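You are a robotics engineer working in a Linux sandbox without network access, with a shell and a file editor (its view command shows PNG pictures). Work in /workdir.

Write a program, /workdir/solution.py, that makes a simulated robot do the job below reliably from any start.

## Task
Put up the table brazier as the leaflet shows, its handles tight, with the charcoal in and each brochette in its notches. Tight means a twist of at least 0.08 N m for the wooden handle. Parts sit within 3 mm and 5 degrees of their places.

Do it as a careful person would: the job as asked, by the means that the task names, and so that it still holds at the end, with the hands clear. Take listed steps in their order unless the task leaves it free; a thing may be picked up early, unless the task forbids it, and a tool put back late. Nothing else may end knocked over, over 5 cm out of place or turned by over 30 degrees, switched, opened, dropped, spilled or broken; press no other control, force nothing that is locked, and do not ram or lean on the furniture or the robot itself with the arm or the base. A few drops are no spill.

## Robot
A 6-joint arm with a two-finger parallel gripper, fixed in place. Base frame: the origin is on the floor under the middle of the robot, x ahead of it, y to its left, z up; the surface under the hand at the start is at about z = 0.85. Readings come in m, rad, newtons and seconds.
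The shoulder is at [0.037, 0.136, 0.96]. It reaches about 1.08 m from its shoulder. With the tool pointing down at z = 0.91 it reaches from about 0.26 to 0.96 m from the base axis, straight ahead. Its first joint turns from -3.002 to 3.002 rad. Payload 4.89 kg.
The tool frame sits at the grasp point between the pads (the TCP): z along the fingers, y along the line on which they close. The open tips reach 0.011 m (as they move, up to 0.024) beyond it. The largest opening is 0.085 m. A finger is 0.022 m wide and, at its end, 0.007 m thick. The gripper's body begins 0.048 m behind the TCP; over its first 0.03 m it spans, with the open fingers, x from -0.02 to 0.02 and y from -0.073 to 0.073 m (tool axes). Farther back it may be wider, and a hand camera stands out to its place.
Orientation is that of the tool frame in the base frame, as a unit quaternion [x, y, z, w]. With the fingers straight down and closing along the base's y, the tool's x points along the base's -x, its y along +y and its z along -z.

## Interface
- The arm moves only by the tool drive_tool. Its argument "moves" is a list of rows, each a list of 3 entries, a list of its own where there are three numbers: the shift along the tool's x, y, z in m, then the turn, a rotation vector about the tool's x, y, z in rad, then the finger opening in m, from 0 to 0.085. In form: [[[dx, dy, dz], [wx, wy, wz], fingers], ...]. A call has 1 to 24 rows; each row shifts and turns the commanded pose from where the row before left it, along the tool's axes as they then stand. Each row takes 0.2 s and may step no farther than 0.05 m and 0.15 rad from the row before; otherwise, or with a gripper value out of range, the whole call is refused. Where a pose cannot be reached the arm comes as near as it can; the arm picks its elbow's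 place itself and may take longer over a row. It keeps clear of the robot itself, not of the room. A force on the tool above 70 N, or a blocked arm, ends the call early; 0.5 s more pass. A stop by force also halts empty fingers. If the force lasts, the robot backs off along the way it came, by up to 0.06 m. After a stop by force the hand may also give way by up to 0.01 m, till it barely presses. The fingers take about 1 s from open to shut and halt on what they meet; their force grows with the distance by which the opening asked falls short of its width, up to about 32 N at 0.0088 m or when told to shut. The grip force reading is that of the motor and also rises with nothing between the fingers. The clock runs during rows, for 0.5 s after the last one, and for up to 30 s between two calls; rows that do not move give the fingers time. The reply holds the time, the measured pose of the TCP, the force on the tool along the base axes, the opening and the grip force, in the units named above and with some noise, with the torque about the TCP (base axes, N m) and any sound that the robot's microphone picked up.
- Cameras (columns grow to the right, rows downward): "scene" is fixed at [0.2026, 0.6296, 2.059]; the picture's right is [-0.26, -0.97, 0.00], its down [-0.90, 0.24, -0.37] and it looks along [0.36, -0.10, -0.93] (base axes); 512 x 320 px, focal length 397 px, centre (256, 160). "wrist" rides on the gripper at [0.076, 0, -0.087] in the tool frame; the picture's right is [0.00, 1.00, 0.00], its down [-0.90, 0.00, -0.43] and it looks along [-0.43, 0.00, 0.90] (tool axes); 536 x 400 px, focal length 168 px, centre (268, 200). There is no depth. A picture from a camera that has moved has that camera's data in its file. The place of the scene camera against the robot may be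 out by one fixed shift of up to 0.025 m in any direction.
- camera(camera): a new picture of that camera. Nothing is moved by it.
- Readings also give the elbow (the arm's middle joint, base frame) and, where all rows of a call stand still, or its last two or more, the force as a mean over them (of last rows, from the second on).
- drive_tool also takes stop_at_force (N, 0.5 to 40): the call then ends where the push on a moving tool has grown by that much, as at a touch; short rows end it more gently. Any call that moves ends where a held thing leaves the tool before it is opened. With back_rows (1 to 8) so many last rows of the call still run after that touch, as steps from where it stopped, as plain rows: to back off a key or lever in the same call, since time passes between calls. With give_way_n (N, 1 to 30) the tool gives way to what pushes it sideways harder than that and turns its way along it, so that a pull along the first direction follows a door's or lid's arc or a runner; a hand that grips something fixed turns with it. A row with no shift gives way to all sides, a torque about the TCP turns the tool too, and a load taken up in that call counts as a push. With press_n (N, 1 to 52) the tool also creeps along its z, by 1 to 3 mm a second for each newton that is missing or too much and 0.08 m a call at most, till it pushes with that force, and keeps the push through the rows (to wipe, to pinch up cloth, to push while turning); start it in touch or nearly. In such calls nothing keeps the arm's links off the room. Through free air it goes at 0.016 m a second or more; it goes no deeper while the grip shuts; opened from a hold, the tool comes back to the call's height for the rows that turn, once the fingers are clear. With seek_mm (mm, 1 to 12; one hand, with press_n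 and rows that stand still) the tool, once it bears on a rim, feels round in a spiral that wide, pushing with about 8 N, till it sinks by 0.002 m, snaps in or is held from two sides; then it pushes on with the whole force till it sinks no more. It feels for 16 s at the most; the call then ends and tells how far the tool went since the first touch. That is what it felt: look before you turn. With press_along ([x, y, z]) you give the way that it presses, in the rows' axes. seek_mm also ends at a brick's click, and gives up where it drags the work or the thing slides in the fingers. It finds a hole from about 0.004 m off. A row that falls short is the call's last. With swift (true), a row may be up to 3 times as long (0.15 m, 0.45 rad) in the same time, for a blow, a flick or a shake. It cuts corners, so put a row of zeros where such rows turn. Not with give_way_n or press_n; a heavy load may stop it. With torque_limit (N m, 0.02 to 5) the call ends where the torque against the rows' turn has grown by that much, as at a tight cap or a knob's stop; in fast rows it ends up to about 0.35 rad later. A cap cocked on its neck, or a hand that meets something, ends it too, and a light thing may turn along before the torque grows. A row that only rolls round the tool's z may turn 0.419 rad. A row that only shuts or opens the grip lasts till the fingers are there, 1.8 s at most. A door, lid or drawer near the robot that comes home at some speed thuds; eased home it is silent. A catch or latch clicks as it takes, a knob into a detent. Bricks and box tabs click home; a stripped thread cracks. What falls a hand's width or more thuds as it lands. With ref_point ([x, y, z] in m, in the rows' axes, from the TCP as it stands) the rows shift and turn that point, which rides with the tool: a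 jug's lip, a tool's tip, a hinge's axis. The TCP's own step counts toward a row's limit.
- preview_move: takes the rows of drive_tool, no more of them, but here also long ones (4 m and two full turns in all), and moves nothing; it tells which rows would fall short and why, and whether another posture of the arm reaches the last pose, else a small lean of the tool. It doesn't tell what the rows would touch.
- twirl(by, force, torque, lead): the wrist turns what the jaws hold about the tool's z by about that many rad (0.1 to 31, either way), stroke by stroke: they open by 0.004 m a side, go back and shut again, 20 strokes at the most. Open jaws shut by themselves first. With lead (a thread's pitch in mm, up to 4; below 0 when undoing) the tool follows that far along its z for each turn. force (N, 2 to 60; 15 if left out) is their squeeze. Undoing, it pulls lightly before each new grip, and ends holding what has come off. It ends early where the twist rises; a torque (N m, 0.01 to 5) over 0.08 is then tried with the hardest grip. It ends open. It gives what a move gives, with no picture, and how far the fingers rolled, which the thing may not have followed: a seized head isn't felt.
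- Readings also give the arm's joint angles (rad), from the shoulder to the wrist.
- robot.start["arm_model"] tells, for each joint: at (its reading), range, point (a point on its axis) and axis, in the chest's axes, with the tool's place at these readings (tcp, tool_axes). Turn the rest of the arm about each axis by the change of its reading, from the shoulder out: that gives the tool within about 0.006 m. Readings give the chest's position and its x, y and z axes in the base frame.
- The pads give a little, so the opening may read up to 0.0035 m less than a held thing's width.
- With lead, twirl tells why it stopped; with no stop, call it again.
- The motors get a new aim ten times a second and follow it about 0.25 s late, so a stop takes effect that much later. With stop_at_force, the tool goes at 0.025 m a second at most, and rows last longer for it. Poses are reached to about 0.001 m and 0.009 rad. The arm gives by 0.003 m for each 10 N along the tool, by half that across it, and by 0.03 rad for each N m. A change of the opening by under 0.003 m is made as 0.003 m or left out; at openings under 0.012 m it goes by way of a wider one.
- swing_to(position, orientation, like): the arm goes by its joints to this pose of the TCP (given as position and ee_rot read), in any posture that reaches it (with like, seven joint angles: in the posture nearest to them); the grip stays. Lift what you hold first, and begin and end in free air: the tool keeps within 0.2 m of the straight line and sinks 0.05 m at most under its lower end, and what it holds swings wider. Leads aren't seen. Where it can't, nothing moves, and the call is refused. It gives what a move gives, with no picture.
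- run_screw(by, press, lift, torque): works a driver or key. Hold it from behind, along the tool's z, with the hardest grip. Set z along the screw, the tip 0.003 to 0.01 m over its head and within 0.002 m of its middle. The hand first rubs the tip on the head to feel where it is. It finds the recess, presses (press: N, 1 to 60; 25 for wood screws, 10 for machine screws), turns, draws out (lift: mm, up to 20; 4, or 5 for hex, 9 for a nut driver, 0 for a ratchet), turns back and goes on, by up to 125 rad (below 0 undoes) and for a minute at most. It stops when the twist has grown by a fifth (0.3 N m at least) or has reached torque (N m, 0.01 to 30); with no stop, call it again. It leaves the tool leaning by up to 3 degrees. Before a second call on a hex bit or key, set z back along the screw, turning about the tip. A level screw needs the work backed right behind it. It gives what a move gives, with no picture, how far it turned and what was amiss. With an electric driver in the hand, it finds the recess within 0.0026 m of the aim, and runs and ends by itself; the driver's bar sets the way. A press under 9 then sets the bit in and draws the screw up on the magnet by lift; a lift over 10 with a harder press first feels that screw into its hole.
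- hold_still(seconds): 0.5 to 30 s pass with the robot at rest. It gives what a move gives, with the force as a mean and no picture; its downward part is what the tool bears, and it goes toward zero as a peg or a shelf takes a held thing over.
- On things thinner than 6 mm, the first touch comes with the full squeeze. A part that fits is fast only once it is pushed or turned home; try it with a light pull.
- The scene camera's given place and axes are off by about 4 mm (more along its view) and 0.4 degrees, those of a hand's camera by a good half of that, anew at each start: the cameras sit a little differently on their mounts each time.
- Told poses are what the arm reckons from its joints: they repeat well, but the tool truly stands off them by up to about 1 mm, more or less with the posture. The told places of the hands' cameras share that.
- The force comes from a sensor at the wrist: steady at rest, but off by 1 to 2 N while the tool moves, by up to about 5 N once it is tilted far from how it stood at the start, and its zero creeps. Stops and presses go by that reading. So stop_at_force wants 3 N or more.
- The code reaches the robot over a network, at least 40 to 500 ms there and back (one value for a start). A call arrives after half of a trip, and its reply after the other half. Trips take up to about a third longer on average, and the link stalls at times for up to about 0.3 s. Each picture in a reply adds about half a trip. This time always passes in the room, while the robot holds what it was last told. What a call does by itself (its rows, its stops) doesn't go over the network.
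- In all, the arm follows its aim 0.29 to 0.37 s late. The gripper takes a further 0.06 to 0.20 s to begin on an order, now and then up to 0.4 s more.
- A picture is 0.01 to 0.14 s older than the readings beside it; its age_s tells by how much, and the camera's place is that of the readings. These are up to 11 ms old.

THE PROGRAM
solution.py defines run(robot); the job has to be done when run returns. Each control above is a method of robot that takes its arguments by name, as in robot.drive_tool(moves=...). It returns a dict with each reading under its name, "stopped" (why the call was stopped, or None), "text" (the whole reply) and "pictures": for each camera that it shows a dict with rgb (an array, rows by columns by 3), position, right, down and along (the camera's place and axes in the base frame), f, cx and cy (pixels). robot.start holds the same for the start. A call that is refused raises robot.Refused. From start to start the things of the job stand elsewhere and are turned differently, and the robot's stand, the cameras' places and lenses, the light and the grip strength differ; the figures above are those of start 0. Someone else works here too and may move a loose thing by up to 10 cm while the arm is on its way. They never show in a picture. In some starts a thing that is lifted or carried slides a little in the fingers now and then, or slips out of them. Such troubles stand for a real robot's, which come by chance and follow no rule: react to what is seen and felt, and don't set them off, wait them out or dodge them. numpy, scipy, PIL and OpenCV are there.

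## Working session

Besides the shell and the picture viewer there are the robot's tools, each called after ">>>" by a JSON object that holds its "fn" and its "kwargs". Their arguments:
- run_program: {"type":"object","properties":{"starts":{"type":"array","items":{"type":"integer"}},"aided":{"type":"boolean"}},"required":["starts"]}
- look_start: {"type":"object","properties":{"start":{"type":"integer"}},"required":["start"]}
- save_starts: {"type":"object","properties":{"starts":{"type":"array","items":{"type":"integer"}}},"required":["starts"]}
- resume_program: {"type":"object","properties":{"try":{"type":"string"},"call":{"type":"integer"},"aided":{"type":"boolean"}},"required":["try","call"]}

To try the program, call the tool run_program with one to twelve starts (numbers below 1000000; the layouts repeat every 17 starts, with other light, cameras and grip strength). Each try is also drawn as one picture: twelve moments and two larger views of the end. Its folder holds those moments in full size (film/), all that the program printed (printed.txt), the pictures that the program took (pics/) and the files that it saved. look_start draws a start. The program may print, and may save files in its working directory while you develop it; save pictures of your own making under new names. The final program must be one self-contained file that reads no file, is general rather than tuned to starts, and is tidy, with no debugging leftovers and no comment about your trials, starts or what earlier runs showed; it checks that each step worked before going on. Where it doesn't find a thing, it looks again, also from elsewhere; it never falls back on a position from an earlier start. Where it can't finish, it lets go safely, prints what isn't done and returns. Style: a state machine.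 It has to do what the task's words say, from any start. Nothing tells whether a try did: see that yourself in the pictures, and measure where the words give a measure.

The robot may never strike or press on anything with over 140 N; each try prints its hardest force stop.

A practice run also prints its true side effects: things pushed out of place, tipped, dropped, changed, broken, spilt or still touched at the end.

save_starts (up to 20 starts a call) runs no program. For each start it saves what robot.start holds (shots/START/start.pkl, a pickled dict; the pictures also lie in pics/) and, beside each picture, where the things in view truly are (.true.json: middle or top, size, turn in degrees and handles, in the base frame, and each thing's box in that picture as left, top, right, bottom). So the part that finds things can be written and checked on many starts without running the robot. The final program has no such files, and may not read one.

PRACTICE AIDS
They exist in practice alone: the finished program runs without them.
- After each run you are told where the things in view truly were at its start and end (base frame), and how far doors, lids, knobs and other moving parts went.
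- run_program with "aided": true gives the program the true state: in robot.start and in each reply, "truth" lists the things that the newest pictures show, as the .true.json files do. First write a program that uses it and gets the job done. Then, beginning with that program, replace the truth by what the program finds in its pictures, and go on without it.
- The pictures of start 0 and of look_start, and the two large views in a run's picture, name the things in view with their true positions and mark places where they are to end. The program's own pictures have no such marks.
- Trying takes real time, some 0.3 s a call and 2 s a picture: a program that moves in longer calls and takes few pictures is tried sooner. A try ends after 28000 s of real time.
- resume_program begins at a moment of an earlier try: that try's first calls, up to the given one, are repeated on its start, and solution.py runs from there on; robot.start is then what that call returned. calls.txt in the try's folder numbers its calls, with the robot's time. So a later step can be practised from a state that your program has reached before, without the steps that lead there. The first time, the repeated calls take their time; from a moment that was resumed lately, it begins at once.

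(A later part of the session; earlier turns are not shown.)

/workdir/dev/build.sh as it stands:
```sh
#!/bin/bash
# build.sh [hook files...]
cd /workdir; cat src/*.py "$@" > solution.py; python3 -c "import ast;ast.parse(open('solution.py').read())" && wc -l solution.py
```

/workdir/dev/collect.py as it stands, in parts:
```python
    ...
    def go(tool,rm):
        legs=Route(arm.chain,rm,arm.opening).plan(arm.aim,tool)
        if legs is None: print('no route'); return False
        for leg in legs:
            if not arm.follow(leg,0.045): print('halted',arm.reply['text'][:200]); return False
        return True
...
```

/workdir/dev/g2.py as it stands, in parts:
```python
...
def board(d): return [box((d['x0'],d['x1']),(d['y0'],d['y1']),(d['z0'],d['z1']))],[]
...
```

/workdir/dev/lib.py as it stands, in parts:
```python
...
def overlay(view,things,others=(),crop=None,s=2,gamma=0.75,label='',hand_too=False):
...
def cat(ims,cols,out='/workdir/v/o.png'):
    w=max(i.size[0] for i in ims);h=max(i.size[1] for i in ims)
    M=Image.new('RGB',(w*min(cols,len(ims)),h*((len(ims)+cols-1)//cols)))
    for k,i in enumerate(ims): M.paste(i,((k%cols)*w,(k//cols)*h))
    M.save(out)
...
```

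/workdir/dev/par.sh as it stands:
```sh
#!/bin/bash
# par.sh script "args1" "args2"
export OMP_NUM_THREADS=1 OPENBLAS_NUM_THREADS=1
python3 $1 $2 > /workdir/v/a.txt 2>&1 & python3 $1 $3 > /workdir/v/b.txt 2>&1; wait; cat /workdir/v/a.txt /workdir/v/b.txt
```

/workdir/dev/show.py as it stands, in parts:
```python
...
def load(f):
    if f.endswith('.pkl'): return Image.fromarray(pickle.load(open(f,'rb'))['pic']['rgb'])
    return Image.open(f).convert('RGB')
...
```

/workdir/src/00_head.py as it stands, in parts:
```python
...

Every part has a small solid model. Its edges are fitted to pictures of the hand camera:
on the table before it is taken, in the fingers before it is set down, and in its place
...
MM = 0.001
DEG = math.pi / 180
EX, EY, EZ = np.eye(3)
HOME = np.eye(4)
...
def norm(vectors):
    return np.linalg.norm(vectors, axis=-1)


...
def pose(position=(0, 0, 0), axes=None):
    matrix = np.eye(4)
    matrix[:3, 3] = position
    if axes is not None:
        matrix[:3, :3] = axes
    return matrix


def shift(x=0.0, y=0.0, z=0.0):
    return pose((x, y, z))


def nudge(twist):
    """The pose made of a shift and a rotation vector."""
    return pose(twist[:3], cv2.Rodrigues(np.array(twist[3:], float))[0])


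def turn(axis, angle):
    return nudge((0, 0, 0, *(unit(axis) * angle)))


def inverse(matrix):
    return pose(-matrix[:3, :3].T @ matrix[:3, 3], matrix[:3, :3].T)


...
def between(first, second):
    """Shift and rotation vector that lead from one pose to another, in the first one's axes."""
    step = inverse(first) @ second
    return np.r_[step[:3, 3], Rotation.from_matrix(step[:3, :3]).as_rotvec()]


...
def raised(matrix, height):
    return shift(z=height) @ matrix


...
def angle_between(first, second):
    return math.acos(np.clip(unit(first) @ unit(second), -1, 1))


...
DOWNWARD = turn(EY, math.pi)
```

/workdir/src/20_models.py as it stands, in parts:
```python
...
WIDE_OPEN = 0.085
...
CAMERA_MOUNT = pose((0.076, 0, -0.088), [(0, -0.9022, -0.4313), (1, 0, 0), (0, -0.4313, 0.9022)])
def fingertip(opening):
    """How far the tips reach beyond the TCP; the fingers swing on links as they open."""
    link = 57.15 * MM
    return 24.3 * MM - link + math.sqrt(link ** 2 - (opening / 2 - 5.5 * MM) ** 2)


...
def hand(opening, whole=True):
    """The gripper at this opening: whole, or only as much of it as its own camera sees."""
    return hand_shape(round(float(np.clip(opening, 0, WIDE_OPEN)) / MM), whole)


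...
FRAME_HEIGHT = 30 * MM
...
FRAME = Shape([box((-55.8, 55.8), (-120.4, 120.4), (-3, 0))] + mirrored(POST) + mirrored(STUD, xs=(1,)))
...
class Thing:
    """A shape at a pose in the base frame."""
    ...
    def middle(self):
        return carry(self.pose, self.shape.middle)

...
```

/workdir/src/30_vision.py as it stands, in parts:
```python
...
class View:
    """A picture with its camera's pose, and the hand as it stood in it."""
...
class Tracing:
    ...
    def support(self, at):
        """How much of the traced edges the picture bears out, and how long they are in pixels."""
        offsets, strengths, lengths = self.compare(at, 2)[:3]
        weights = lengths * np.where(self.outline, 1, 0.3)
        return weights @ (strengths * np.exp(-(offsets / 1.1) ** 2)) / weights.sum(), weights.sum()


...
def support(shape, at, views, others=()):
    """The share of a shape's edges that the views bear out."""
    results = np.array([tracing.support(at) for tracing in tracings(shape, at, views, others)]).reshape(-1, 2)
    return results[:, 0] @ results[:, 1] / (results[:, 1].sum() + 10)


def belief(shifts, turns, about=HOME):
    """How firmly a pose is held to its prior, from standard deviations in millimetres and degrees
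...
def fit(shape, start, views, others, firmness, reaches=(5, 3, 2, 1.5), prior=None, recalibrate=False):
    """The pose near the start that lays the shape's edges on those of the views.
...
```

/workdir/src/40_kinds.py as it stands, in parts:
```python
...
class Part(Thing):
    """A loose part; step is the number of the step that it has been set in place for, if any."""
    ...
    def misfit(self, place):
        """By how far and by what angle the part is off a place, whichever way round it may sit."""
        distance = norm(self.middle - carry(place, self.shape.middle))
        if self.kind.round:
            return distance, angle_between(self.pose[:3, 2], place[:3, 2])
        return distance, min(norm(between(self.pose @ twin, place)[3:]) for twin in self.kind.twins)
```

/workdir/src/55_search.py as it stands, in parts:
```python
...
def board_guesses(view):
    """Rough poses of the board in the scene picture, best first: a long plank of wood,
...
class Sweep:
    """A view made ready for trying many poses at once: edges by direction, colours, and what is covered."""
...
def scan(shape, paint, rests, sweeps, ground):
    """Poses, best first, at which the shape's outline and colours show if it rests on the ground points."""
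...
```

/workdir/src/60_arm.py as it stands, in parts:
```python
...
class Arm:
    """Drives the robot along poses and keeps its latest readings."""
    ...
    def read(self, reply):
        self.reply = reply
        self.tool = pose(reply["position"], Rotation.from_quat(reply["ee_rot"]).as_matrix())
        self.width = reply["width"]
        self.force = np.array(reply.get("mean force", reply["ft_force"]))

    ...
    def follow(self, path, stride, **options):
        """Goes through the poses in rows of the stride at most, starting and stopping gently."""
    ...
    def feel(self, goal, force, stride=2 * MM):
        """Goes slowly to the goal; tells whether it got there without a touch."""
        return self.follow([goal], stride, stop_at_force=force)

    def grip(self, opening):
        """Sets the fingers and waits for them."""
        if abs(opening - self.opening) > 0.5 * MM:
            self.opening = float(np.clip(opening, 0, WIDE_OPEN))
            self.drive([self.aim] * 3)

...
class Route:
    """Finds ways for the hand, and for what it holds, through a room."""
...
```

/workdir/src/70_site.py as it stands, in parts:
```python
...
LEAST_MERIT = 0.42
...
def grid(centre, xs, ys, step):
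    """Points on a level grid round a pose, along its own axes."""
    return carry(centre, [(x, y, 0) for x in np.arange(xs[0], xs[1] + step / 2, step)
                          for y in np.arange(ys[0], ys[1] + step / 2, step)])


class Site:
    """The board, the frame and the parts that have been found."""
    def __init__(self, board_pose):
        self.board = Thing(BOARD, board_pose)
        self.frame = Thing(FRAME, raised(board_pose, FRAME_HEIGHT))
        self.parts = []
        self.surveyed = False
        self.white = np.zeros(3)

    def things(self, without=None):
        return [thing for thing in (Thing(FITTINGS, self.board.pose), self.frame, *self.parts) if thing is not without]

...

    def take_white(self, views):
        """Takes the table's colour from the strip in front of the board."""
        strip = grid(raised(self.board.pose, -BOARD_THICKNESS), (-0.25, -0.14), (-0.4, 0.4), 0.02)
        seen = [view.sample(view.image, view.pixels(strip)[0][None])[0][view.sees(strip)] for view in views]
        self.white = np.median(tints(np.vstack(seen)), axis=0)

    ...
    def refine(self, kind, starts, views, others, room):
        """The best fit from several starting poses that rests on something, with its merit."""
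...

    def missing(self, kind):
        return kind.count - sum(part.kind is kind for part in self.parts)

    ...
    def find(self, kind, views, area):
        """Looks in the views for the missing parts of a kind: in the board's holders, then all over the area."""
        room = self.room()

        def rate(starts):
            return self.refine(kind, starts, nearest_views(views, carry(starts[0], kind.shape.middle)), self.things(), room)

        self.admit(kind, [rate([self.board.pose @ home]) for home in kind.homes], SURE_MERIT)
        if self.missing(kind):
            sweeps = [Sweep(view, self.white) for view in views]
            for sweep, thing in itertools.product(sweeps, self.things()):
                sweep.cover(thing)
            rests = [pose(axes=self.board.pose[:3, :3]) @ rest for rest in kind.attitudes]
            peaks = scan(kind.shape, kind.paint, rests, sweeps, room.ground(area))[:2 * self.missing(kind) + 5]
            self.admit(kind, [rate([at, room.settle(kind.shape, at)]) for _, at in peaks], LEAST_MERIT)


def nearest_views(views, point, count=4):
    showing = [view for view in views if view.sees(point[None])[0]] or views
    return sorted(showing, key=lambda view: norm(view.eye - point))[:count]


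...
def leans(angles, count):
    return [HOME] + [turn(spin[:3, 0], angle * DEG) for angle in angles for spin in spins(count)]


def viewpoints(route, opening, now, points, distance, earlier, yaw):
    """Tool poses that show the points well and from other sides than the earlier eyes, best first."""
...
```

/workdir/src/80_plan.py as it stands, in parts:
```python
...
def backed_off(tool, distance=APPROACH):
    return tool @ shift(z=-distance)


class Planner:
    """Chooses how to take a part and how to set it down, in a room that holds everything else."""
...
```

```bash
cd /workdir && cat > src/90_job.py <<'E'


# ---------------------------------------------------------------- the job

FREE_STRIDE, LADEN_STRIDE, NEAR_STRIDE = 0.045, 0.028, 0.008
TWIST = 0.2
PITCH = 1.0
MOST_SETBACKS = 8


class Setback(Exception):
    """Something did not go as planned."""


State = enum.Enum("State", "LOCATE CALIBRATE SURVEY CHOOSE SEARCH EXAMINE PICK CARRY SET TIGHTEN RELEASE CHECK "
                           "RECOVER REVIEW FINISH DONE")


class Job:
    """The state machine; each state has a method of its name that returns the next state."""

    def __init__(self, robot):
        self.robot = robot
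        self.arm = Arm(robot)
        self.site = None
        self.step = None
        self.part = None
        self.plan = None
        self.hold = None
        self.views = []
        self.setbacks = collections.Counter()

    # ------------------------------------------------------------ moving and looking

    def route(self):
        if self.hold is None:
            return Route(self.arm.chain, self.site.room(), self.arm.opening)
        return Route(self.arm.chain, self.site.room(self.part), self.arm.width, Thing(self.part.shape, self.hold))

    def move(self, path, stride, **options):
        if not self.arm.follow(path, stride, **options):
            raise Setback(f"the arm did not get through ({self.arm.reply['stopped'] or 'out of reach'})")

    def travel(self, tools):
        """Goes round everything to the first of the tool poses that can be reached; tells if there was one."""
        route = self.route()
        legs = next(filter(None, (route.plan(self.arm.aim, tool) for tool in tools)), [])
        for leg in legs:
            self.move(leg, FREE_STRIDE if self.hold is None else LADEN_STRIDE)
        return bool(legs)

    def look_at(self, points, distance, earlier=(), yaw=None):
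        """A list with a view of the points from a new side, or an empty one if there is no way to get it."""
        eyes = [view.eye for view in earlier]
        tools = viewpoints(self.route(), self.arm.opening, self.arm.aim, points, distance, eyes, yaw)
        return [self.arm.look()] if self.travel(tools) else []

    def look_over(self, at, xs, ys, distance=0.26):
        """Views from above of patches of the table, along the axes of a pose on the board."""
        patches = [grid(at @ shift(x, y, 0.01), (-0.08, 0.08), (-0.12, 0.12), 0.04)
                   for k, x in enumerate(xs) for y in ys[::(-1) ** k]]
        return [view for patch in patches for view in self.look_at(patch, distance, yaw=0)]

    def study(self, part, count):
        """Close views of a part from several sides."""
        points = carry(part.pose, part.shape.skin)
        views = []
        for _ in range(count):
            views += self.look_at(points[::max(1, len(points) // 60)], 0.135 + 0.35 * part.shape.radius, views)
        if not views:
            raise Setback(f"there is no view of the {part.kind.name}")
        return views

    # ------------------------------------------------------------ getting to know the work place

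    def locate(self):
        """Finds the board in the scene picture, then the frame with the hand camera."""
        self.arm.grip(WIDE_OPEN)
        scene = View(self.robot.camera(camera="scene")["pictures"]["scene"])
        for _, guess in board_guesses(scene)[:2]:
            self.site = Site(guess)
            self.views = self.look_over(guess, (-0.03,), (-0.08, 0.08))
            if self.views and self.site.find_frame(self.views, 0.06):
                return State.CALIBRATE
        raise Setback("the frame is not to be seen")

    def calibrate(self):
        """Fits the frame and the camera's mount together; a touch on the frame's floor gives the height."""
        arm, frame, views = self.arm, self.site.frame, self.views
        for y, yaw in ((-0.07, 0), (-0.07, 2.2), (0.07, 0.4), (0.07, -1.8)):
            views += self.look_at(grid(frame.pose @ shift(0, y, 0.002), (-0.05, 0.05), (-0.08, 0.08), 0.02), 0.17, yaw=yaw)
        self.site.lay(fit(FRAME, frame.pose, views, (), belief(10, (0.02, 0.02, 3)), recalibrate=True))
        arm.grip(0.03)
        touch = frame.pose @ shift(-0.02, -0.02, fingertip(arm.opening)) @ DOWNWARD
        if not self.travel([raised(touch, 0.015)]) or arm.feel(raised(touch, -0.015), 4, 1 * MM):
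            raise Setback("the frame's floor was not felt")
        rise = arm.tool[2, 3] - fingertip(arm.width) - frame.pose[2, 3]
        self.move([raised(touch, 0.05)], LADEN_STRIDE)
        for view in views:
            view.camera = view.camera @ inverse(CAMERA_MOUNT) @ shift(z=-rise) @ CAMERA_MOUNT
        firmness = belief((10, 10, 0.05), (0.02, 0.02, 3))
        self.site.lay(fit(FRAME, raised(frame.pose, rise), views, (), firmness, recalibrate=True))
        arm.correction = inverse(views[0].told) @ views[0].camera
        return State.SURVEY

    def survey(self):
        """Looks over the whole board and the table round it for the parts that are missing."""
        site = self.site
        self.arm.grip(WIDE_OPEN)
        views = self.look_over(site.board.pose, (-0.13, 0.04), (-0.42, -0.21, 0, 0.22, 0.46))
        site.take_white(views)
        for kind in KINDS:
            site.find(kind, views, grid(site.board.pose, (-0.3, 0.2), (-0.58, 0.64), 4 * MM))
        site.surveyed = True
        return State.CHOOSE

    def search(self):
        """Looks for a part round where it was last, and else all over the table."""
        site, lost = self.site, self.part
        if lost is None:
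            return State.SURVEY
        site.parts.remove(lost)
        self.part = None
        self.arm.grip(WIDE_OPEN)
        around = pose((*lost.middle[:2], site.board.pose[2, 3]), site.board.pose[:3, :3])
        views = self.look_over(around, (-0.07, 0.07), (-0.08, 0.08), 0.22)
        site.find(lost.kind, views, grid(around, (-0.17, 0.17), (-0.17, 0.17), 4 * MM))
        return State.SURVEY if site.missing(lost.kind) else State.CHOOSE

    # ------------------------------------------------------------ one part after the other

    def choose(self):
        """Takes the first step that is not done, and the handiest part for it."""
        self.step = next(iter(self.site.undone()), None)
        if self.step is None:
            return State.REVIEW
        seat, kind = self.site.seat(self.step), STEPS[self.step].kind

        def effort(part):
            distance, angle = part.misfit(seat)
            return distance > 0.025, part.setbacks, kind.round and angle > 0.3, distance

        self.part = min((part for part in self.site.parts if part.kind is kind and part.step is None), key=effort, default=None)
        if self.part is None:
            raise Setback(f"a {kind.name} is missing")
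        return State.EXAMINE

    def examine(self):
        """Measures how the part lies and plans what to do with it."""
        part = self.part
        self.views = self.study(part, 2)
        if not self.site.measure(part, self.views):
            raise Setback(f"the {part.kind.name} is not where it was")
        planner = Planner(self.arm.chain, self.site.room(part), part.kind)
        self.plan = planner.plan(part.pose, self.site.seat(self.step), part.kind.rests)
        if self.plan is None:
            raise Setback(f"there is no way to take the {part.kind.name}")
        return State.PICK

    def pick(self):
        """Comes up to the part, makes sure that it is still there, grips it and lifts it."""
        arm, part, grasp, stand = self.arm, self.part, self.plan.grasp, self.plan.pick
        part.pose = stand.at
        arm.grip(stand.opening)
        if not self.travel([backed_off(stand.tool)]):
            raise Setback(f"there is no way to the {part.kind.name}")
        view = arm.look()
        if not self.site.confirm(part, view, self.views):
            raise Setback(f"the {part.kind.name} has been moved")
        tool = part.pose @ grasp.tool
        self.move([backed_off(tool, 0.8 * APPROACH), tool], 3 * MM, stop_at_force=7)
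        arm.grip(0)
        self.hold = inverse(grasp.tool)
        self.check_grip()
        self.move([raised(tool, stand.lift)], NEAR_STRIDE)
        self.check_grip()
        return State.CARRY

    def check_grip(self):
        width = self.plan.grasp.width
        if not max(width - 4.5 * MM, 1.2 * MM) < self.arm.width < width + 2.5 * MM:
            raise Setback(f"the {self.part.kind.name} is not in the fingers as it should be")

    def carry(self):
        """Brings the part over its place."""
        self.sight()
        place = self.plan.place
        if not self.travel([raised(place.at, place.lift + 8 * MM) @ inverse(self.hold)]):
            raise Setback(f"there is no way to carry the {self.part.kind.name}")
        return State.SET

    def sight(self):
        """Looks at the part in the fingers and corrects the hold; returns the view."""
        self.check_grip()
        view = self.arm.look()
        hold = self.site.held(self.part, self.hold, self.arm.width, view)
        if hold is None:
            raise Setback(f"the {self.part.kind.name} does not show in the fingers")
        self.hold = hold
        return view

    def target(self, view):
        """Where the held part has to go, by what the view shows of the brazier."""
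        place = self.plan.place.at
        return self.site.drift(self.step, view, self.part) @ place if self.plan.final else place

    def set(self):
        """Lowers the part until it rests, and looks whether it is in its place before it is let go."""
        arm, part, place = self.arm, self.part, self.plan.place
        target = self.target(self.sight())
        for _ in range(4):
            tool = target @ inverse(self.hold)
            self.move([raised(tool, place.lift)], NEAR_STRIDE)
            if arm.feel(raised(tool, 6 * MM), 5, 3 * MM):
                arm.feel(raised(tool, -part.kind.press), 4, 1 * MM)
            if self.plan.final and part.kind is KNOB:
                return State.TIGHTEN
            target = self.target(self.sight())
            distance, angle = part.misfit(target)
            if distance < (1.6 if self.plan.final else 4) * MM and angle < 3 * DEG:
                return State.RELEASE
            self.move([raised(arm.tool, target[2, 3] + place.lift - part.pose[2, 3])], NEAR_STRIDE)
        raise Setback(f"the {part.kind.name} does not go into its place")

    def tighten(self):
        """Screws the handle down until its twist holds."""
        for _ in range(3):
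            reply = self.robot.twirl(by=25, force=20, torque=TWIST, lead=PITCH)
            self.arm.read(reply)
            self.arm.aim = self.arm.tool
            print(reply["text"])
            if reply["stopped"]:
                break
        self.arm.opening = self.arm.width
        self.part.pose = self.plan.place.at
        return State.RELEASE

    def release(self):
        """Opens the fingers and draws them back."""
        arm = self.arm
        arm.grip(self.plan.place.opening)
        self.hold = None
        self.move([backed_off(arm.aim)], NEAR_STRIDE)
        return State.CHECK if self.plan.final else State.EXAMINE

    def check(self):
        """Looks whether the part has stayed in its place."""
        part = self.part
        if not self.site.measure(part, self.study(part, 2)):
            raise Setback(f"the {part.kind.name} is gone from its place")
        distance, angle = part.misfit(self.site.frame.pose @ STEPS[self.step].seat)
        if distance > 2.6 * MM or angle > 4.5 * DEG:
            raise Setback(f"the {part.kind.name} is off its place by {distance / MM:.1f} mm and {angle / DEG:.1f} degrees")
        part.step = self.step
        return State.CHOOSE

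    # ------------------------------------------------------------ trouble, and the end

    def recover(self):
        return State.FINISH

    def review(self):
        return State.FINISH

    def finish(self):
        self.arm.follow([raised(self.arm.aim, 0.05)], NEAR_STRIDE)
        return State.DONE


def run(robot):
    job = Job(robot)
    state = State.LOCATE
    while state is not State.DONE:
        try:
            state = getattr(job, state.name.lower())()
        except Setback as setback:
            print(f"{state.name}: {setback}")
            state = State.RECOVER
E
python3 - <<'E'
p='/workdir/src/70_site.py'; s=open(p).read()
s=s.replace('''    def take_white(self, views):''','''    def lay(self, frame_pose):
        self.frame.pose = frame_pose
        self.board.pose = raised(frame_pose, -FRAME_HEIGHT)

    def undone(self):
        return [step for step in range(len(STEPS)) if not any(part.step == step for part in self.parts)]

    def bearer(self, step):
        """The thing that a step's part sits on, and the pose in which the leaflet has that thing."""
        if STEPS[step].kind is not CHARCOAL:
            return self.frame, self.frame.pose
        grate = next(part for part in self.parts if part.kind is FIRE_GRATE)
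        nominal = [self.frame.pose @ STEPS[grate.step].seat @ twin for twin in FIRE_GRATE.twins]
        return grate, min(nominal, key=lambda at: norm(between(grate.pose, at)[3:]))

    def seat(self, step):
        bearer, nominal = self.bearer(step)
        return bearer.pose @ inverse(nominal) @ self.frame.pose @ STEPS[step].seat

    def drift(self, step, view, held):
        """The small shift by which a view shows the step's bearer off its known pose."""
        bearer = self.bearer(step)[0]
        seen = fit(bearer.shape, bearer.pose, [view], self.things(bearer), belief((1, 1, 0.5), (0.05, 0.05, 0.2)), (3, 2, 1.5))
        return seen @ inverse(bearer.pose)

    def find_frame(self, views, reach):
        """Looks for the frame near its supposed pose; tells whether it is there."""
        rests = [pose(axes=self.frame.pose[:3, :3]) @ turn(EZ, yaw * DEG) for yaw in range(-6, 7, 2)]
        ground = grid(self.board.pose, (-reach, reach), (-reach, reach), 3 * MM)
        for _, at in scan(FRAME, [], rests, [Sweep(view, self.white) for view in views], ground)[:3]:
            at = fit(FRAME, at, views, (), belief(8, (0.02, 0.02, 3)))
            if support(FRAME, at, views) > 0.4:
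                self.lay(at)
                return True
        return False

    def take_white(self, views):''')
s=s.replace('''    def missing(self, kind):''','''    def measure(self, part, views):
        """Fits a part anew in close views; tells whether they show it."""
        room, starts = self.room(part), [part.pose]
        if part.kind is CHARCOAL:
            starts += [pose(part.middle, tilt[:3, :3]) for tilt in leans((35, 90), 8)]
        merit, at = self.refine(part.kind, starts, views, self.things(part), room)
        if merit < LEAST_MERIT:
            return False
        part.pose = upright(at) if part.kind.round else at
        return True

    def confirm(self, part, view, earlier):
        """Tells whether a last view shows the part where the earlier ones did, and adds it to the fit."""
        others = self.things(part)
        at = fit(part.shape, part.pose, [view], others, belief(2, 2), (3, 2, 1.5))
        if norm(carry(at, part.shape.middle) - part.middle) > 3 * MM or self.merit(part.kind, at, [view], others) < 0.3:
            return False
        part.pose = fit(part.shape, part.pose, [view, *earlier], others, belief(2, 0.1), (2, 1.5))
        return True

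    def held(self, part, hold, width, view):
        """The part's pose against the tool as a view shows it, or None; it may have slid between the pads."""
        tool, others = view.gripper.pose, self.things(part)
        pads = shift(z=fingertip(width) - 7 * MM)
        firmness = belief((3, 0.6, 3), (1, 4, 1), inverse(hold) @ pads)
        best = 0.0, None
        for x, z, swing in [(0, 0, 0)] + list(itertools.product((-5, 0, 5), (0, 5), (-10, 0, 10))):
            start = tool @ pads @ nudge((x * MM, 0, z * MM, 0, swing * DEG, 0)) @ inverse(pads) @ hold
            at = fit(part.shape, start, [view], others, firmness, (4, 2.5, 1.5))
            best = max(best, (support(part.shape, at, [view], others) + 0.08 * (best[1] is None), at), key=lambda item: item[0])
        if best[0] < 0.3:
            return None
        part.pose = best[1]
        return inverse(tool) @ part.pose

    def missing(self, kind):''')
s=s.replace('''def nearest_views(''','''def upright(at):
    """The pose set plumb, if it nearly is so."""
    slant = angle_between(at[:3, 2], EZ)
    return pose(at[:3, 3], turn(np.cross(at[:3, 2], EZ), slant)[:3, :3] @ at[:3, :3]) if slant < 8 * DEG else at


def nearest_views(''')
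s=s.replace('''        room = self.room()

        def rate''','''        if not self.missing(kind):
            return
        room = self.room()

        def rate''')
open(p,'w').write(s)
p='/workdir/src/90_job.py'; s=open(p).read()
s=s.replace("-part.kind.press","-1.2 * MM")
open(p,'w').write(s)
E
cat > dev/hook.py <<'E'


# ======== dev hook
import pickle,time,base64,zlib
np.set_printoptions(precision=1,suppress=True,linewidth=170)
LOG=[]; VERB=[]
def say(*a): VERB.append(' '.join(str(x) for x in a))
class Counted:
    def __init__(s,r): s._r=r; s.calls=0; s.start=r.start; s.Refused=r.Refused; s.truth=r.start.get('truth')
    def __getattr__(s,n):
        f=getattr(s._r,n)
        def g(**k):
            s.calls+=1; rep=f(**k)
            if rep.get('truth'): s.truth=rep['truth']
            if n!='camera' and rep.get('stopped'): say('   stop',s.calls,rep['stopped'],np.array(rep['ft_force']))
            if n!='camera' and 'ound' in rep['text'] : say('   text',s.calls,rep['text'][-200:])
            return rep
        return g
def snap(job):
    st=job.site
    if st is None: return None
    return dict(board=st.board.pose,frame=st.frame.pose,white=st.white,surveyed=st.surveyed,corr=job.arm.correction,aim=job.arm.aim,opening=job.arm.opening,
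        parts=[(p.kind.name,p.pose,p.step,p.setbacks) for p in st.parts],part=st.parts.index(job.part) if job.part in st.parts else None,step=job.step,hold=job.hold,
        plan=job.plan and (job.plan.cost,tuple(job.plan.grasp),tuple(job.plan.pick),tuple(job.plan.place),job.plan.final))
def restore(job,d):
    K={k.name:k for k in KINDS}; st=job.site=Site(d['board']); st.frame.pose=d['frame']; st.white=d['white']; st.surveyed=d['surveyed']
    job.arm.correction=d['corr']; job.arm.aim=d['aim']; job.arm.opening=d['opening']
    for n,p,s,b in d['parts']:
        q=Part(K[n],p); q.step=s; q.setbacks=b; st.parts.append(q)
    job.part=None if d['part'] is None else st.parts[d['part']]; job.step=d['step']; job.hold=d['hold']
    if d['plan']: c,g,a,b,f=d['plan']; job.plan=Plan(c,Grasp(*g),Stand(*a),Stand(*b),f)
RESUME=None; STOP=None
def run(robot):
    t0=time.time(); robot=Counted(robot); job=Job(robot); state=State.LOCATE; cur=[state]
    if RESUME:
        name,d=pickle.loads(zlib.decompress(base64.b64decode(RESUME))); restore(job,d); state=State[name]
    look=job.arm.look
    def logged():
        pic=robot.camera(camera='wrist')['pictures']['wrist']; a=job.arm
        LOG.append(dict(kind='look',call=robot.calls,state=cur[0].name,pic={k:v for k,v in pic.items() if k!='rgb'},png=cv2.imencode('.png',np.asarray(pic['rgb']))[1],tool=a.tool,width=a.width,snap=snap(job),truth=robot.truth))
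        return View(pic,a.correction,Thing(hand(a.width,whole=False),a.tool))
    job.arm.look=logged
    held=Site.held
    def held2(s,part,hold,width,view):
        r=held(s,part,hold,width,view)
        if r is not None:
            d=between(inverse(hold),inverse(r)); say('   held',robot.calls,d[:3]*1e3,d[3:]/DEG,'sup %.2f w %.1f'%(support(part.shape,part.pose,[view],s.things(part)),width*1e3),'F',job.arm.force,'off',(part.middle-carry(job.plan.place.at,part.shape.middle))*1e3)
        return r
    Site.held=held2
    drift=Site.drift
    def drift2(s,step,view,h):
        r=drift(s,step,view,h); p=s.seat(step)[:3,3]; say('   drift',(carry(r,p)-p)*1e3); return r
    Site.drift=drift2
    try:
        while state is not State.DONE:
            cur[0]=state; LOG.append(dict(kind='state',call=robot.calls,state=state.name,snap=snap(job)))
            if STOP and STOP(job,state): break
            was=state
            try: state=getattr(job,state.name.lower())()
            except (Setback,robot.Refused) as e:
                print(robot.calls,'step',job.step,state.name,str(e)[:110]); say('!!',robot.calls,state.name,e); state=job.setback(state,e) if hasattr(job,'setback') else State.RECOVER
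                continue
            p=job.part
            if was is State.EXAMINE:
                pl=job.plan; say(robot.calls,'step',job.step,p.kind.name,carry(inverse(job.site.board.pose),p.middle)*1e3,'tilt %.0f'%(angle_between(p.pose[:3,2],EZ)/DEG),'merit %.2f'%job.site.merit(p.kind,p.pose,job.views,job.site.things(p)),'plan %.1f lean %d final %d'%(pl.cost,pl.grasp.lean,pl.final),'t %.0f'%(time.time()-t0))
            if was is State.CHECK:
                seat=job.site.frame.pose@STEPS[job.step].seat; say('   check',robot.calls,(p.middle-carry(seat,p.shape.middle))*1e3,'%.1f'%(p.misfit(seat)[1]/DEG))
            if was is State.SURVEY: say('survey',robot.calls,[(k.name,job.site.missing(k)) for k in KINDS if job.site.missing(k)],job.site.frame.pose[:3,3]*1e3,'t %.0f'%(time.time()-t0))
    finally:
        print('end',robot.calls,'undone',job.site and job.site.undone(),'t %.0f'%(time.time()-t0))
        pickle.dump(LOG,open('log.pkl','wb')); open('verbose.txt','w').write('\n'.join(VERB)+'\n')
E
dev/build.sh dev/hook.py
```

```text
1682 solution.py
```

>>> {"fn": "run_program", "kwargs": {"starts": [0,8], "aided": true}}

```text
start 0: the program ran to its end; ended at 97 s after 40 calls; force stops 0; side effects: none; picture: runs/010_start0/film.png
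truly, at the start (base frame, m): brazier frame middle [0.642, 0.365, 0.898], turned -90.0 degrees; ash pan middle [0.581, 0.821, 0.87], turned -162.0 degrees; fire grate middle [0.642, 0.665, 0.873], turned 0.0 degrees; charcoal briquette middle [0.528, 0.518, 0.872], turned 165.0 degrees; charcoal briquette middle [0.504, 0.455, 0.86], turned -61.0 degrees; charcoal briquette middle [0.462, 0.309, 0.86], turned 17.0 degrees; charcoal briquette middle [0.494, 0.256, 0.86], turned -150.0 degrees; charcoal briquette middle [0.557, 0.348, 0.872], turned 170.0 degrees; charcoal briquette middle [0.447, 0.36, 0.86], turned 160.0 degrees; end plate middle [0.574, 0.572, 0.892], turned 0.0 degrees; notched side middle [0.743, 0.485, 0.892], turned -90.0 degrees; end plate middle [0.574, 0.156, 0.892], turned 0.0 degrees; notched side middle [0.743, 0.245, 0.892], turned -90.0 degrees; kefta brochette middle [0.665, 0.113, 0.878], turned -90.0 degrees; chicken brochette middle [0.665, 0.035, 0.878], turned -90.0 degrees; pepper brochette middle [0.665, -0.043, 0.878], turned -90.0 degrees
truly, at the end (base frame, m): brazier frame middle [0.642, 0.365, 0.898], turned -90.0 degrees; ash pan middle [0.581, 0.821, 0.87], turned -162.0 degrees; fire grate middle [0.642, 0.665, 0.873], turned 0.0 degrees; charcoal briquette middle [0.528, 0.518, 0.872], turned 165.0 degrees; charcoal briquette middle [0.504, 0.455, 0.86], turned -61.0 degrees; charcoal briquette middle [0.462, 0.309, 0.86], turned 17.0 degrees; charcoal briquette middle [0.494, 0.256, 0.86], turned -150.0 degrees; charcoal briquette middle [0.557, 0.348, 0.872], turned 170.0 degrees; charcoal briquette middle [0.447, 0.36, 0.86], turned 160.0 degrees; end plate middle [0.574, 0.572, 0.892], turned 0.0 degrees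; notched side middle [0.743, 0.485, 0.892], turned -90.0 degrees; end plate middle [0.574, 0.156, 0.892], turned 0.0 degrees; notched side middle [0.743, 0.245, 0.892], turned -90.0 degrees; kefta brochette middle [0.665, 0.113, 0.878], turned -90.0 degrees; chicken brochette middle [0.665, 0.035, 0.878], turned -90.0 degrees; pepper brochette middle [0.665, -0.043, 0.878], turned -90.0 degrees
39 step 0 CHOOSE a ash pan is missing
end 40 undone [0, 1, 2, 3, 4, 5, 6, 7, 8, 9, 10, 11, 12, 13, 14, 15, 16, 17, 18, 19] t 88

start 8: the program ran to its end; ended at 97 s after 40 calls; force stops 0; side effects: none; picture: runs/010_start8/film.png
truly, at the start (base frame, m): brazier frame middle [0.592, 0.465, 0.898], turned -90.0 degrees; ash pan middle [0.532, 0.911, 0.87], turned -6.0 degrees; fire grate middle [0.514, 0.767, 0.873], turned -179.0 degrees; charcoal briquette middle [0.483, 0.631, 0.872], turned 48.0 degrees; charcoal briquette middle [0.415, 0.581, 0.86], turned 89.0 degrees; charcoal briquette middle [0.411, 0.412, 0.86], turned -130.0 degrees; charcoal briquette middle [0.492, 0.461, 0.872], turned -9.0 degrees; charcoal briquette middle [0.411, 0.357, 0.86], turned 41.0 degrees; charcoal briquette middle [0.496, 0.386, 0.872], turned 104.0 degrees; end plate middle [0.524, 0.672, 0.892], turned 0.0 degrees; notched side middle [0.693, 0.585, 0.892], turned -90.0 degrees; end plate middle [0.524, 0.256, 0.892], turned 0.0 degrees; notched side middle [0.693, 0.345, 0.892], turned -90.0 degrees; kefta brochette middle [0.615, 0.213, 0.878], turned -90.0 degrees; chicken brochette middle [0.615, 0.135, 0.878], turned -90.0 degrees; pepper brochette middle [0.615, 0.057, 0.878], turned -90.0 degrees
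truly, at the end (base frame, m): brazier frame middle [0.592, 0.465, 0.898], turned -90.0 degrees; ash pan middle [0.532, 0.911, 0.87], turned -6.0 degrees; fire grate middle [0.514, 0.767, 0.873], turned -179.0 degrees; charcoal briquette middle [0.483, 0.631, 0.872], turned 48.0 degrees; charcoal briquette middle [0.415, 0.581, 0.86], turned 89.0 degrees; charcoal briquette middle [0.411, 0.412, 0.86], turned -130.0 degrees; charcoal briquette middle [0.492, 0.461, 0.872], turned -9.0 degrees; charcoal briquette middle [0.411, 0.357, 0.86], turned 41.0 degrees; charcoal briquette middle [0.496, 0.386, 0.872], turned 104.0 degrees; end plate middle [0.524, 0.672, 0.892], turned 0.0 degrees; notched side middle [0.693, 0.585, 0.892], turned -90.0 degrees; end plate middle [0.524, 0.256, 0.892], turned 0.0 degrees; notched side middle [0.693, 0.345, 0.892], turned -90.0 degrees; kefta brochette middle [0.615, 0.213, 0.878], turned -90.0 degrees; chicken brochette middle [0.615, 0.135, 0.878], turned -90.0 degrees; pepper brochette middle [0.615, 0.057, 0.878], turned -90.0 degrees
39 step 0 CHOOSE a ash pan is missing
end 40 undone [0, 1, 2, 3, 4, 5, 6, 7, 8, 9, 10, 11, 12, 13, 14, 15, 16, 17, 18, 19] t 89
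```

```bash
cd /workdir && cat runs/010_start*/verbose.txt; cat >> dev/lib.py <<'E'
KN={k.name:k for k in KINDS}
def loadlog(run):
    return pickle.load(open(glob.glob(f'/workdir/runs/{run}/log.pkl')[0],'rb'))
def site_of(d):
    st=Site(d['board']); st.frame.pose=d['frame']; st.white=d['white']; st.surveyed=d['surveyed']
    for n,p,s,b in d['parts']:
        q=Part(KN[n],p); q.step=s; q.setbacks=b; st.parts.append(q)
    return st
def view_of(e,corr=None):
    pic=dict(e['pic'],rgb=cv2.imdecode(e['png'],1))
    return View(pic,e['snap']['corr'] if corr is None else corr,Thing(hand(e['width'],False),e['tool']))
def looks(L,*states): return [e for e in L if e['kind']=='look' and (not states or e['state'] in states)]
def after(L,e): return next((x for x in L if x['kind']=='state' and x['call']>=e['call']),e)
E
cat > dev/ov.py <<'E'
# ov.py run call,call,... [scale] [crop]: overlay the site as known after each look
exec(open('/workdir/dev/lib.py').read())
L=loadlog(sys.argv[1]); ims=[]; sc=float(sys.argv[3]) if len(sys.argv)>3 else 1.5
crop=tuple(map(int,sys.argv[4].split(','))) if len(sys.argv)>4 else None
if sys.argv[2]=='-': print([(e['call'],e['state'][:4]) for e in looks(L)]); sys.exit()
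for c in map(int,sys.argv[2].split(',')):
    e=min(looks(L),key=lambda e:abs(e['call']-c)); st=site_of(after(L,e)['snap']); th=[st.frame]+st.parts
    ims.append(overlay(view_of(e,after(L,e)['snap']['corr']),th*(sc>0),th,s=abs(sc),crop=crop,label=f"{e['call']} {e['state']}"))
cat(ims,2 if len(ims)<5 else 3)
E
python3 dev/ov.py 010_start0 -
```

```text
   stop 17 stopped in row 10: the force on the tool changed by as much as was asked; the commanded pose now lies on the row's line, as far along as the tool got [ 0.6 -0.6  0.9]
survey 39 [('notched side', 2), ('end plate', 1), ('kefta brochette', 2), ('pepper brochette', 2), ('chicken brochette', 2), ('grate', 1), ('ash pan', 1), ('briquette', 6), ('handle', 1)] [640.8 365.5 891. ] t 78
!! 39 CHOOSE a ash pan is missing
   stop 17 stopped in row 9: the force on the tool changed by as much as was asked; the commanded pose now lies on the row's line, as far along as the tool got [-0.3  0.5  1. ]
survey 39 [('notched side', 2), ('end plate', 2), ('kefta brochette', 2), ('pepper brochette', 2), ('chicken brochette', 2), ('grate', 1), ('ash pan', 1), ('briquette', 6), ('handle', 1)] [591.3 464.7 892.3] t 79
!! 39 CHOOSE a ash pan is missing
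[(3, 'LOCA'), (5, 'LOCA'), (7, 'CALI'), (9, 'CALI'), (11, 'CALI'), (13, 'CALI'), (21, 'SURV'), (23, 'SURV'), (25, 'SURV'), (27, 'SURV'), (29, 'SURV'), (31, 'SURV'), (33, 'SURV'), (35, 'SURV'), (37, 'SURV'), (39, 'SURV')]
```

```bash
cd /workdir && python3 dev/ov.py 010_start0 21,25,29,35 1.2; python3 - <<'E'
exec(open('/workdir/dev/lib.py').read())
L=loadlog('010_start0'); d=L[-1]['snap']; print(d['white'],between(HOME,d['corr']),d['frame'])
E
```

```text
[ 0.1166 -0.1429  5.0544] [-0.0014 -0.0005  0.0031 -0.0014  0.005   0.0023] [[ 1.     -0.0021  0.0002  0.6408]
 [ 0.0021  1.      0.0005  0.3655]
 [-0.0002 -0.0005  1.      0.891 ]
 [ 0.      0.      0.      1.    ]]
```

View /workdir/v/o.png

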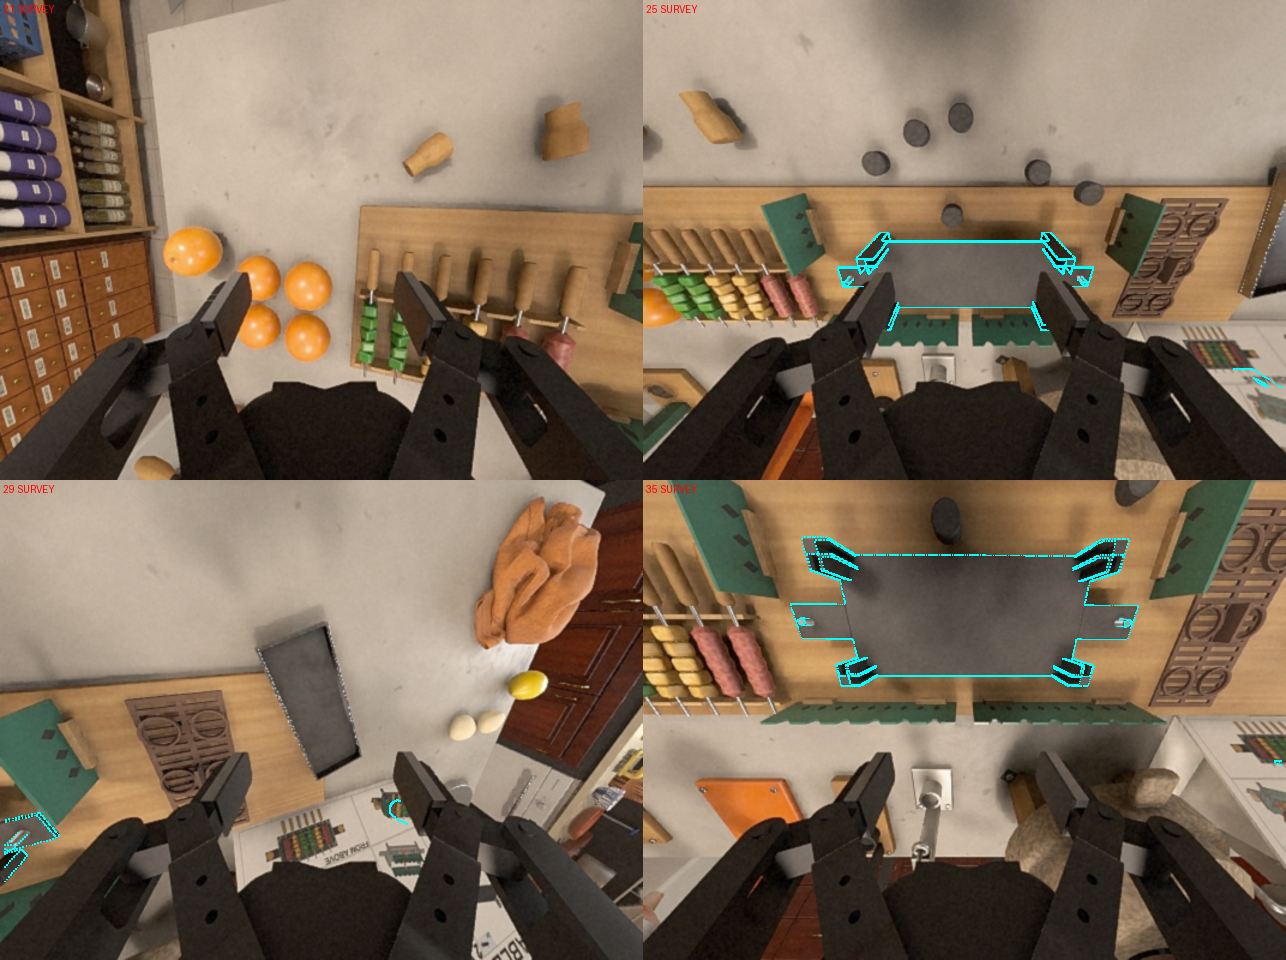

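```bash
cd /workdir && python3 - <<'E'
p='/workdir/src/90_job.py'; s=open(p).read()
s=s.replace('''        site.take_white(views)
''','''        site.take_white(views)
        site.surveyed = True
''').replace('''4 * MM))
        site.surveyed = True
''','''4 * MM))
''')
open(p,'w').write(s)
E
cat > dev/t15.py <<'E'
exec(open('/workdir/dev/lib.py').read())
cv2.setNumThreads(1)
for run in sys.argv[1:]:
    L=loadlog(run); es=looks(L,'SURVEY')[:10]; views=[view_of(e) for e in es]; st=site_of(es[0]['snap']); st.take_white(views); st.surveyed=True
    for k in KINDS:
        t=time.time(); st.find(k,views,grid(st.board.pose,(-0.3,0.2),(-0.58,0.64),4*MM))
        print(k.name[:4],'!!!'*st.missing(k),[round(float(st.merit(k,p.pose,nearest_views(views,p.middle),st.things(p))),2) for p in st.parts if p.kind is k],'%.0fs'%(time.time()-t),end=' | ')
    print(run)
    if len(sys.argv)==2: cat([overlay(views[i],st.parts,st.things(),crop=(0,0,536,280),s=1.5) for i in (0,1,2,4)],2,f'/workdir/v/o{run[-1]}.png')
E
dev/par.sh dev/t15.py 010_start0 010_start8
```

```text
notc  [0.85, 0.85] 0s | end   [0.86, 0.85] 0s | keft  [0.67, 0.62] 1s | pepp  [0.71, 0.68] 0s | chic  [0.7, 0.67] 0s | grat  [0.83] 7s | ash   [0.81] 15s | briq  [0.81, 0.8, 0.79, 0.79, 0.76, 0.76] 2s | hand  [0.84, 0.77] 6s | 010_start0
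notc  [0.84, 0.82] 0s | end   [0.84, 0.76] 0s | keft  [0.67, 0.66] 1s | pepp  [0.7, 0.69] 0s | chic  [0.69, 0.63] 0s | grat  [0.83] 7s | ash   [0.79] 15s | briq  [0.84, 0.82, 0.82, 0.81, 0.78, 0.76] 3s | hand  [0.8, 0.74] 6s | 010_start8
```

View /workdir/v/o0.png

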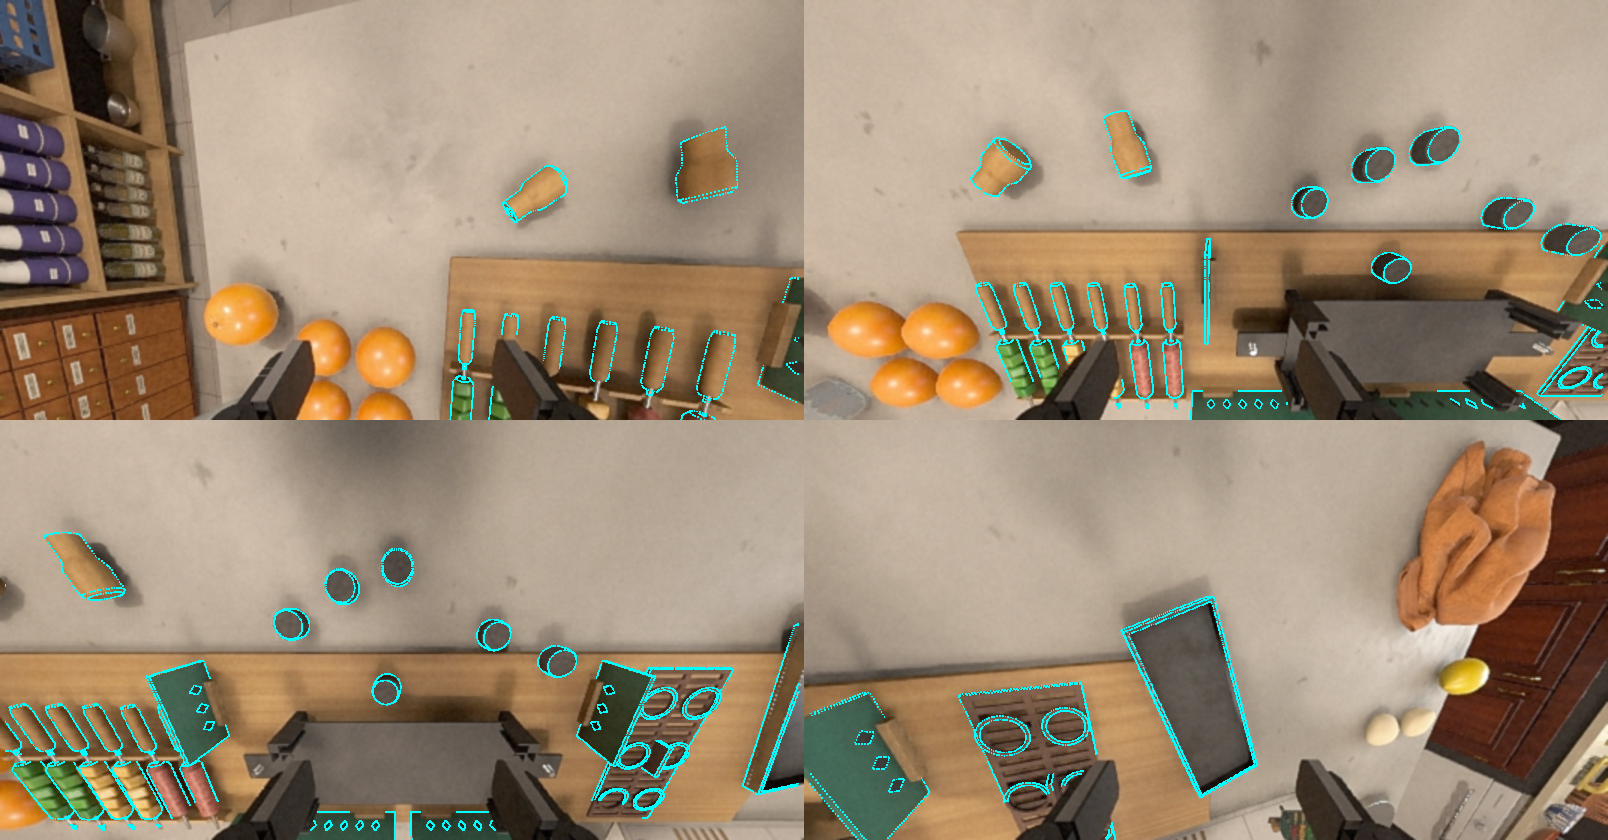

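```bash
cd /workdir && dev/build.sh dev/hook.py
```

```text
1682 solution.py
```

>>> {"fn": "run_program", "kwargs": {"starts": [0,8], "aided": true}}

```text
start 0: the program ran to its end; ended at 188 s after 74 calls; force stops 0; side effects: none; picture: runs/011_start0/film.png
truly, at the start (base frame, m): brazier frame middle [0.642, 0.365, 0.898], turned -90.0 degrees; ash pan middle [0.581, 0.821, 0.87], turned -162.0 degrees; fire grate middle [0.642, 0.665, 0.873], turned 0.0 degrees; charcoal briquette middle [0.528, 0.518, 0.872], turned 165.0 degrees; charcoal briquette middle [0.504, 0.455, 0.86], turned -61.0 degrees; charcoal briquette middle [0.462, 0.309, 0.86], turned 17.0 degrees; charcoal briquette middle [0.494, 0.256, 0.86], turned -150.0 degrees; charcoal briquette middle [0.557, 0.348, 0.872], turned 170.0 degrees; charcoal briquette middle [0.447, 0.36, 0.86], turned 160.0 degrees; end plate middle [0.574, 0.572, 0.892], turned 0.0 degrees; notched side middle [0.743, 0.485, 0.892], turned -90.0 degrees; end plate middle [0.574, 0.156, 0.892], turned 0.0 degrees; notched side middle [0.743, 0.245, 0.892], turned -90.0 degrees; kefta brochette middle [0.665, 0.113, 0.878], turned -90.0 degrees; chicken brochette middle [0.665, 0.035, 0.878], turned -90.0 degrees; pepper brochette middle [0.665, -0.043, 0.878], turned -90.0 degrees
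truly, at the end (base frame, m): brazier frame middle [0.642, 0.365, 0.898], turned -90.0 degrees; ash pan middle [0.643, 0.363, 0.9], turned -90.0 degrees; fire grate middle [0.642, 0.665, 0.873], turned 0.0 degrees; charcoal briquette middle [0.528, 0.518, 0.872], turned 165.0 degrees; charcoal briquette middle [0.504, 0.455, 0.86], turned -61.0 degrees; charcoal briquette middle [0.462, 0.309, 0.86], turned 17.0 degrees; charcoal briquette middle [0.494, 0.256, 0.86], turned -150.0 degrees; charcoal briquette middle [0.557, 0.348, 0.872], turned 170.0 degrees; charcoal briquette middle [0.447, 0.36, 0.86], turned 160.0 degrees; end plate middle [0.574, 0.572, 0.892], turned 0.0 degrees; notched side middle [0.743, 0.485, 0.892], turned -90.0 degrees; end plate middle [0.574, 0.156, 0.892], turned 0.0 degrees; notched side middle [0.743, 0.245, 0.892], turned -90.0 degrees; kefta brochette middle [0.666, 0.113, 0.878], turned -90.0 degrees; chicken brochette middle [0.666, 0.035, 0.878], turned -90.0 degrees; pepper brochette middle [0.666, -0.043, 0.878], turned -90.0 degrees
73 step 0 CHECK the ash pan is off its place by 2.7 mm and 2.4 degrees
end 74 undone [0, 1, 2, 3, 4, 5, 6, 7, 8, 9, 10, 11, 12, 13, 14, 15, 16, 17, 18, 19] t 178

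start 8: the program ran to its end; ended at 185 s after 75 calls; force stops 0; side effects: majmar pan is still touched; picture: runs/011_start8/film.png
truly, at the start (base frame, m): brazier frame middle [0.592, 0.465, 0.898], turned -90.0 degrees; ash pan middle [0.532, 0.911, 0.87], turned -6.0 degrees; fire grate middle [0.514, 0.767, 0.873], turned -179.0 degrees; charcoal briquette middle [0.483, 0.631, 0.872], turned 48.0 degrees; charcoal briquette middle [0.415, 0.581, 0.86], turned 89.0 degrees; charcoal briquette middle [0.411, 0.412, 0.86], turned -130.0 degrees; charcoal briquette middle [0.492, 0.461, 0.872], turned -9.0 degrees; charcoal briquette middle [0.411, 0.357, 0.86], turned 41.0 degrees; charcoal briquette middle [0.496, 0.386, 0.872], turned 104.0 degrees; end plate middle [0.524, 0.672, 0.892], turned 0.0 degrees; notched side middle [0.693, 0.585, 0.892], turned -90.0 degrees; end plate middle [0.524, 0.256, 0.892], turned 0.0 degrees; notched side middle [0.693, 0.345, 0.892], turned -90.0 degrees; kefta brochette middle [0.615, 0.213, 0.878], turned -90.0 degrees; chicken brochette middle [0.615, 0.135, 0.878], turned -90.0 degrees; pepper brochette middle [0.615, 0.057, 0.878], turned -90.0 degrees
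truly, at the end (base frame, m): brazier frame middle [0.592, 0.465, 0.898], turned -90.0 degrees; ash pan middle [0.31, 0.907, 0.897], turned 89.0 degrees; fire grate middle [0.514, 0.767, 0.873], turned -179.0 degrees; charcoal briquette middle [0.483, 0.631, 0.872], turned 48.0 degrees; charcoal briquette middle [0.415, 0.581, 0.86], turned 89.0 degrees; charcoal briquette middle [0.496, 0.386, 0.872], turned 104.0 degrees; notched side middle [0.693, 0.585, 0.892], turned -90.0 degrees; end plate middle [0.524, 0.256, 0.892], turned 0.0 degrees; notched side middle [0.693, 0.345, 0.892], turned -90.0 degrees; kefta brochette middle [0.615, 0.213, 0.878], turned -90.0 degrees; chicken brochette middle [0.615, 0.135, 0.878], turned -90.0 degrees; pepper brochette middle [0.615, 0.057, 0.878], turned -90.0 degrees; pepper brochette middle [0.615, 0.018, 0.878], turned -90.0 degrees; chicken brochette middle [0.615, 0.096, 0.878], turned -90.0 degrees; kefta brochette middle [0.615, 0.174, 0.878], turned -90.0 degrees; wooden handle middle [0.493, 0.209, 0.877], turned 30.0 degrees
74 step 0 SET the ash pan does not go into its place
end 75 undone [0, 1, 2, 3, 4, 5, 6, 7, 8, 9, 10, 11, 12, 13, 14, 15, 16, 17, 18, 19] t 177
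```

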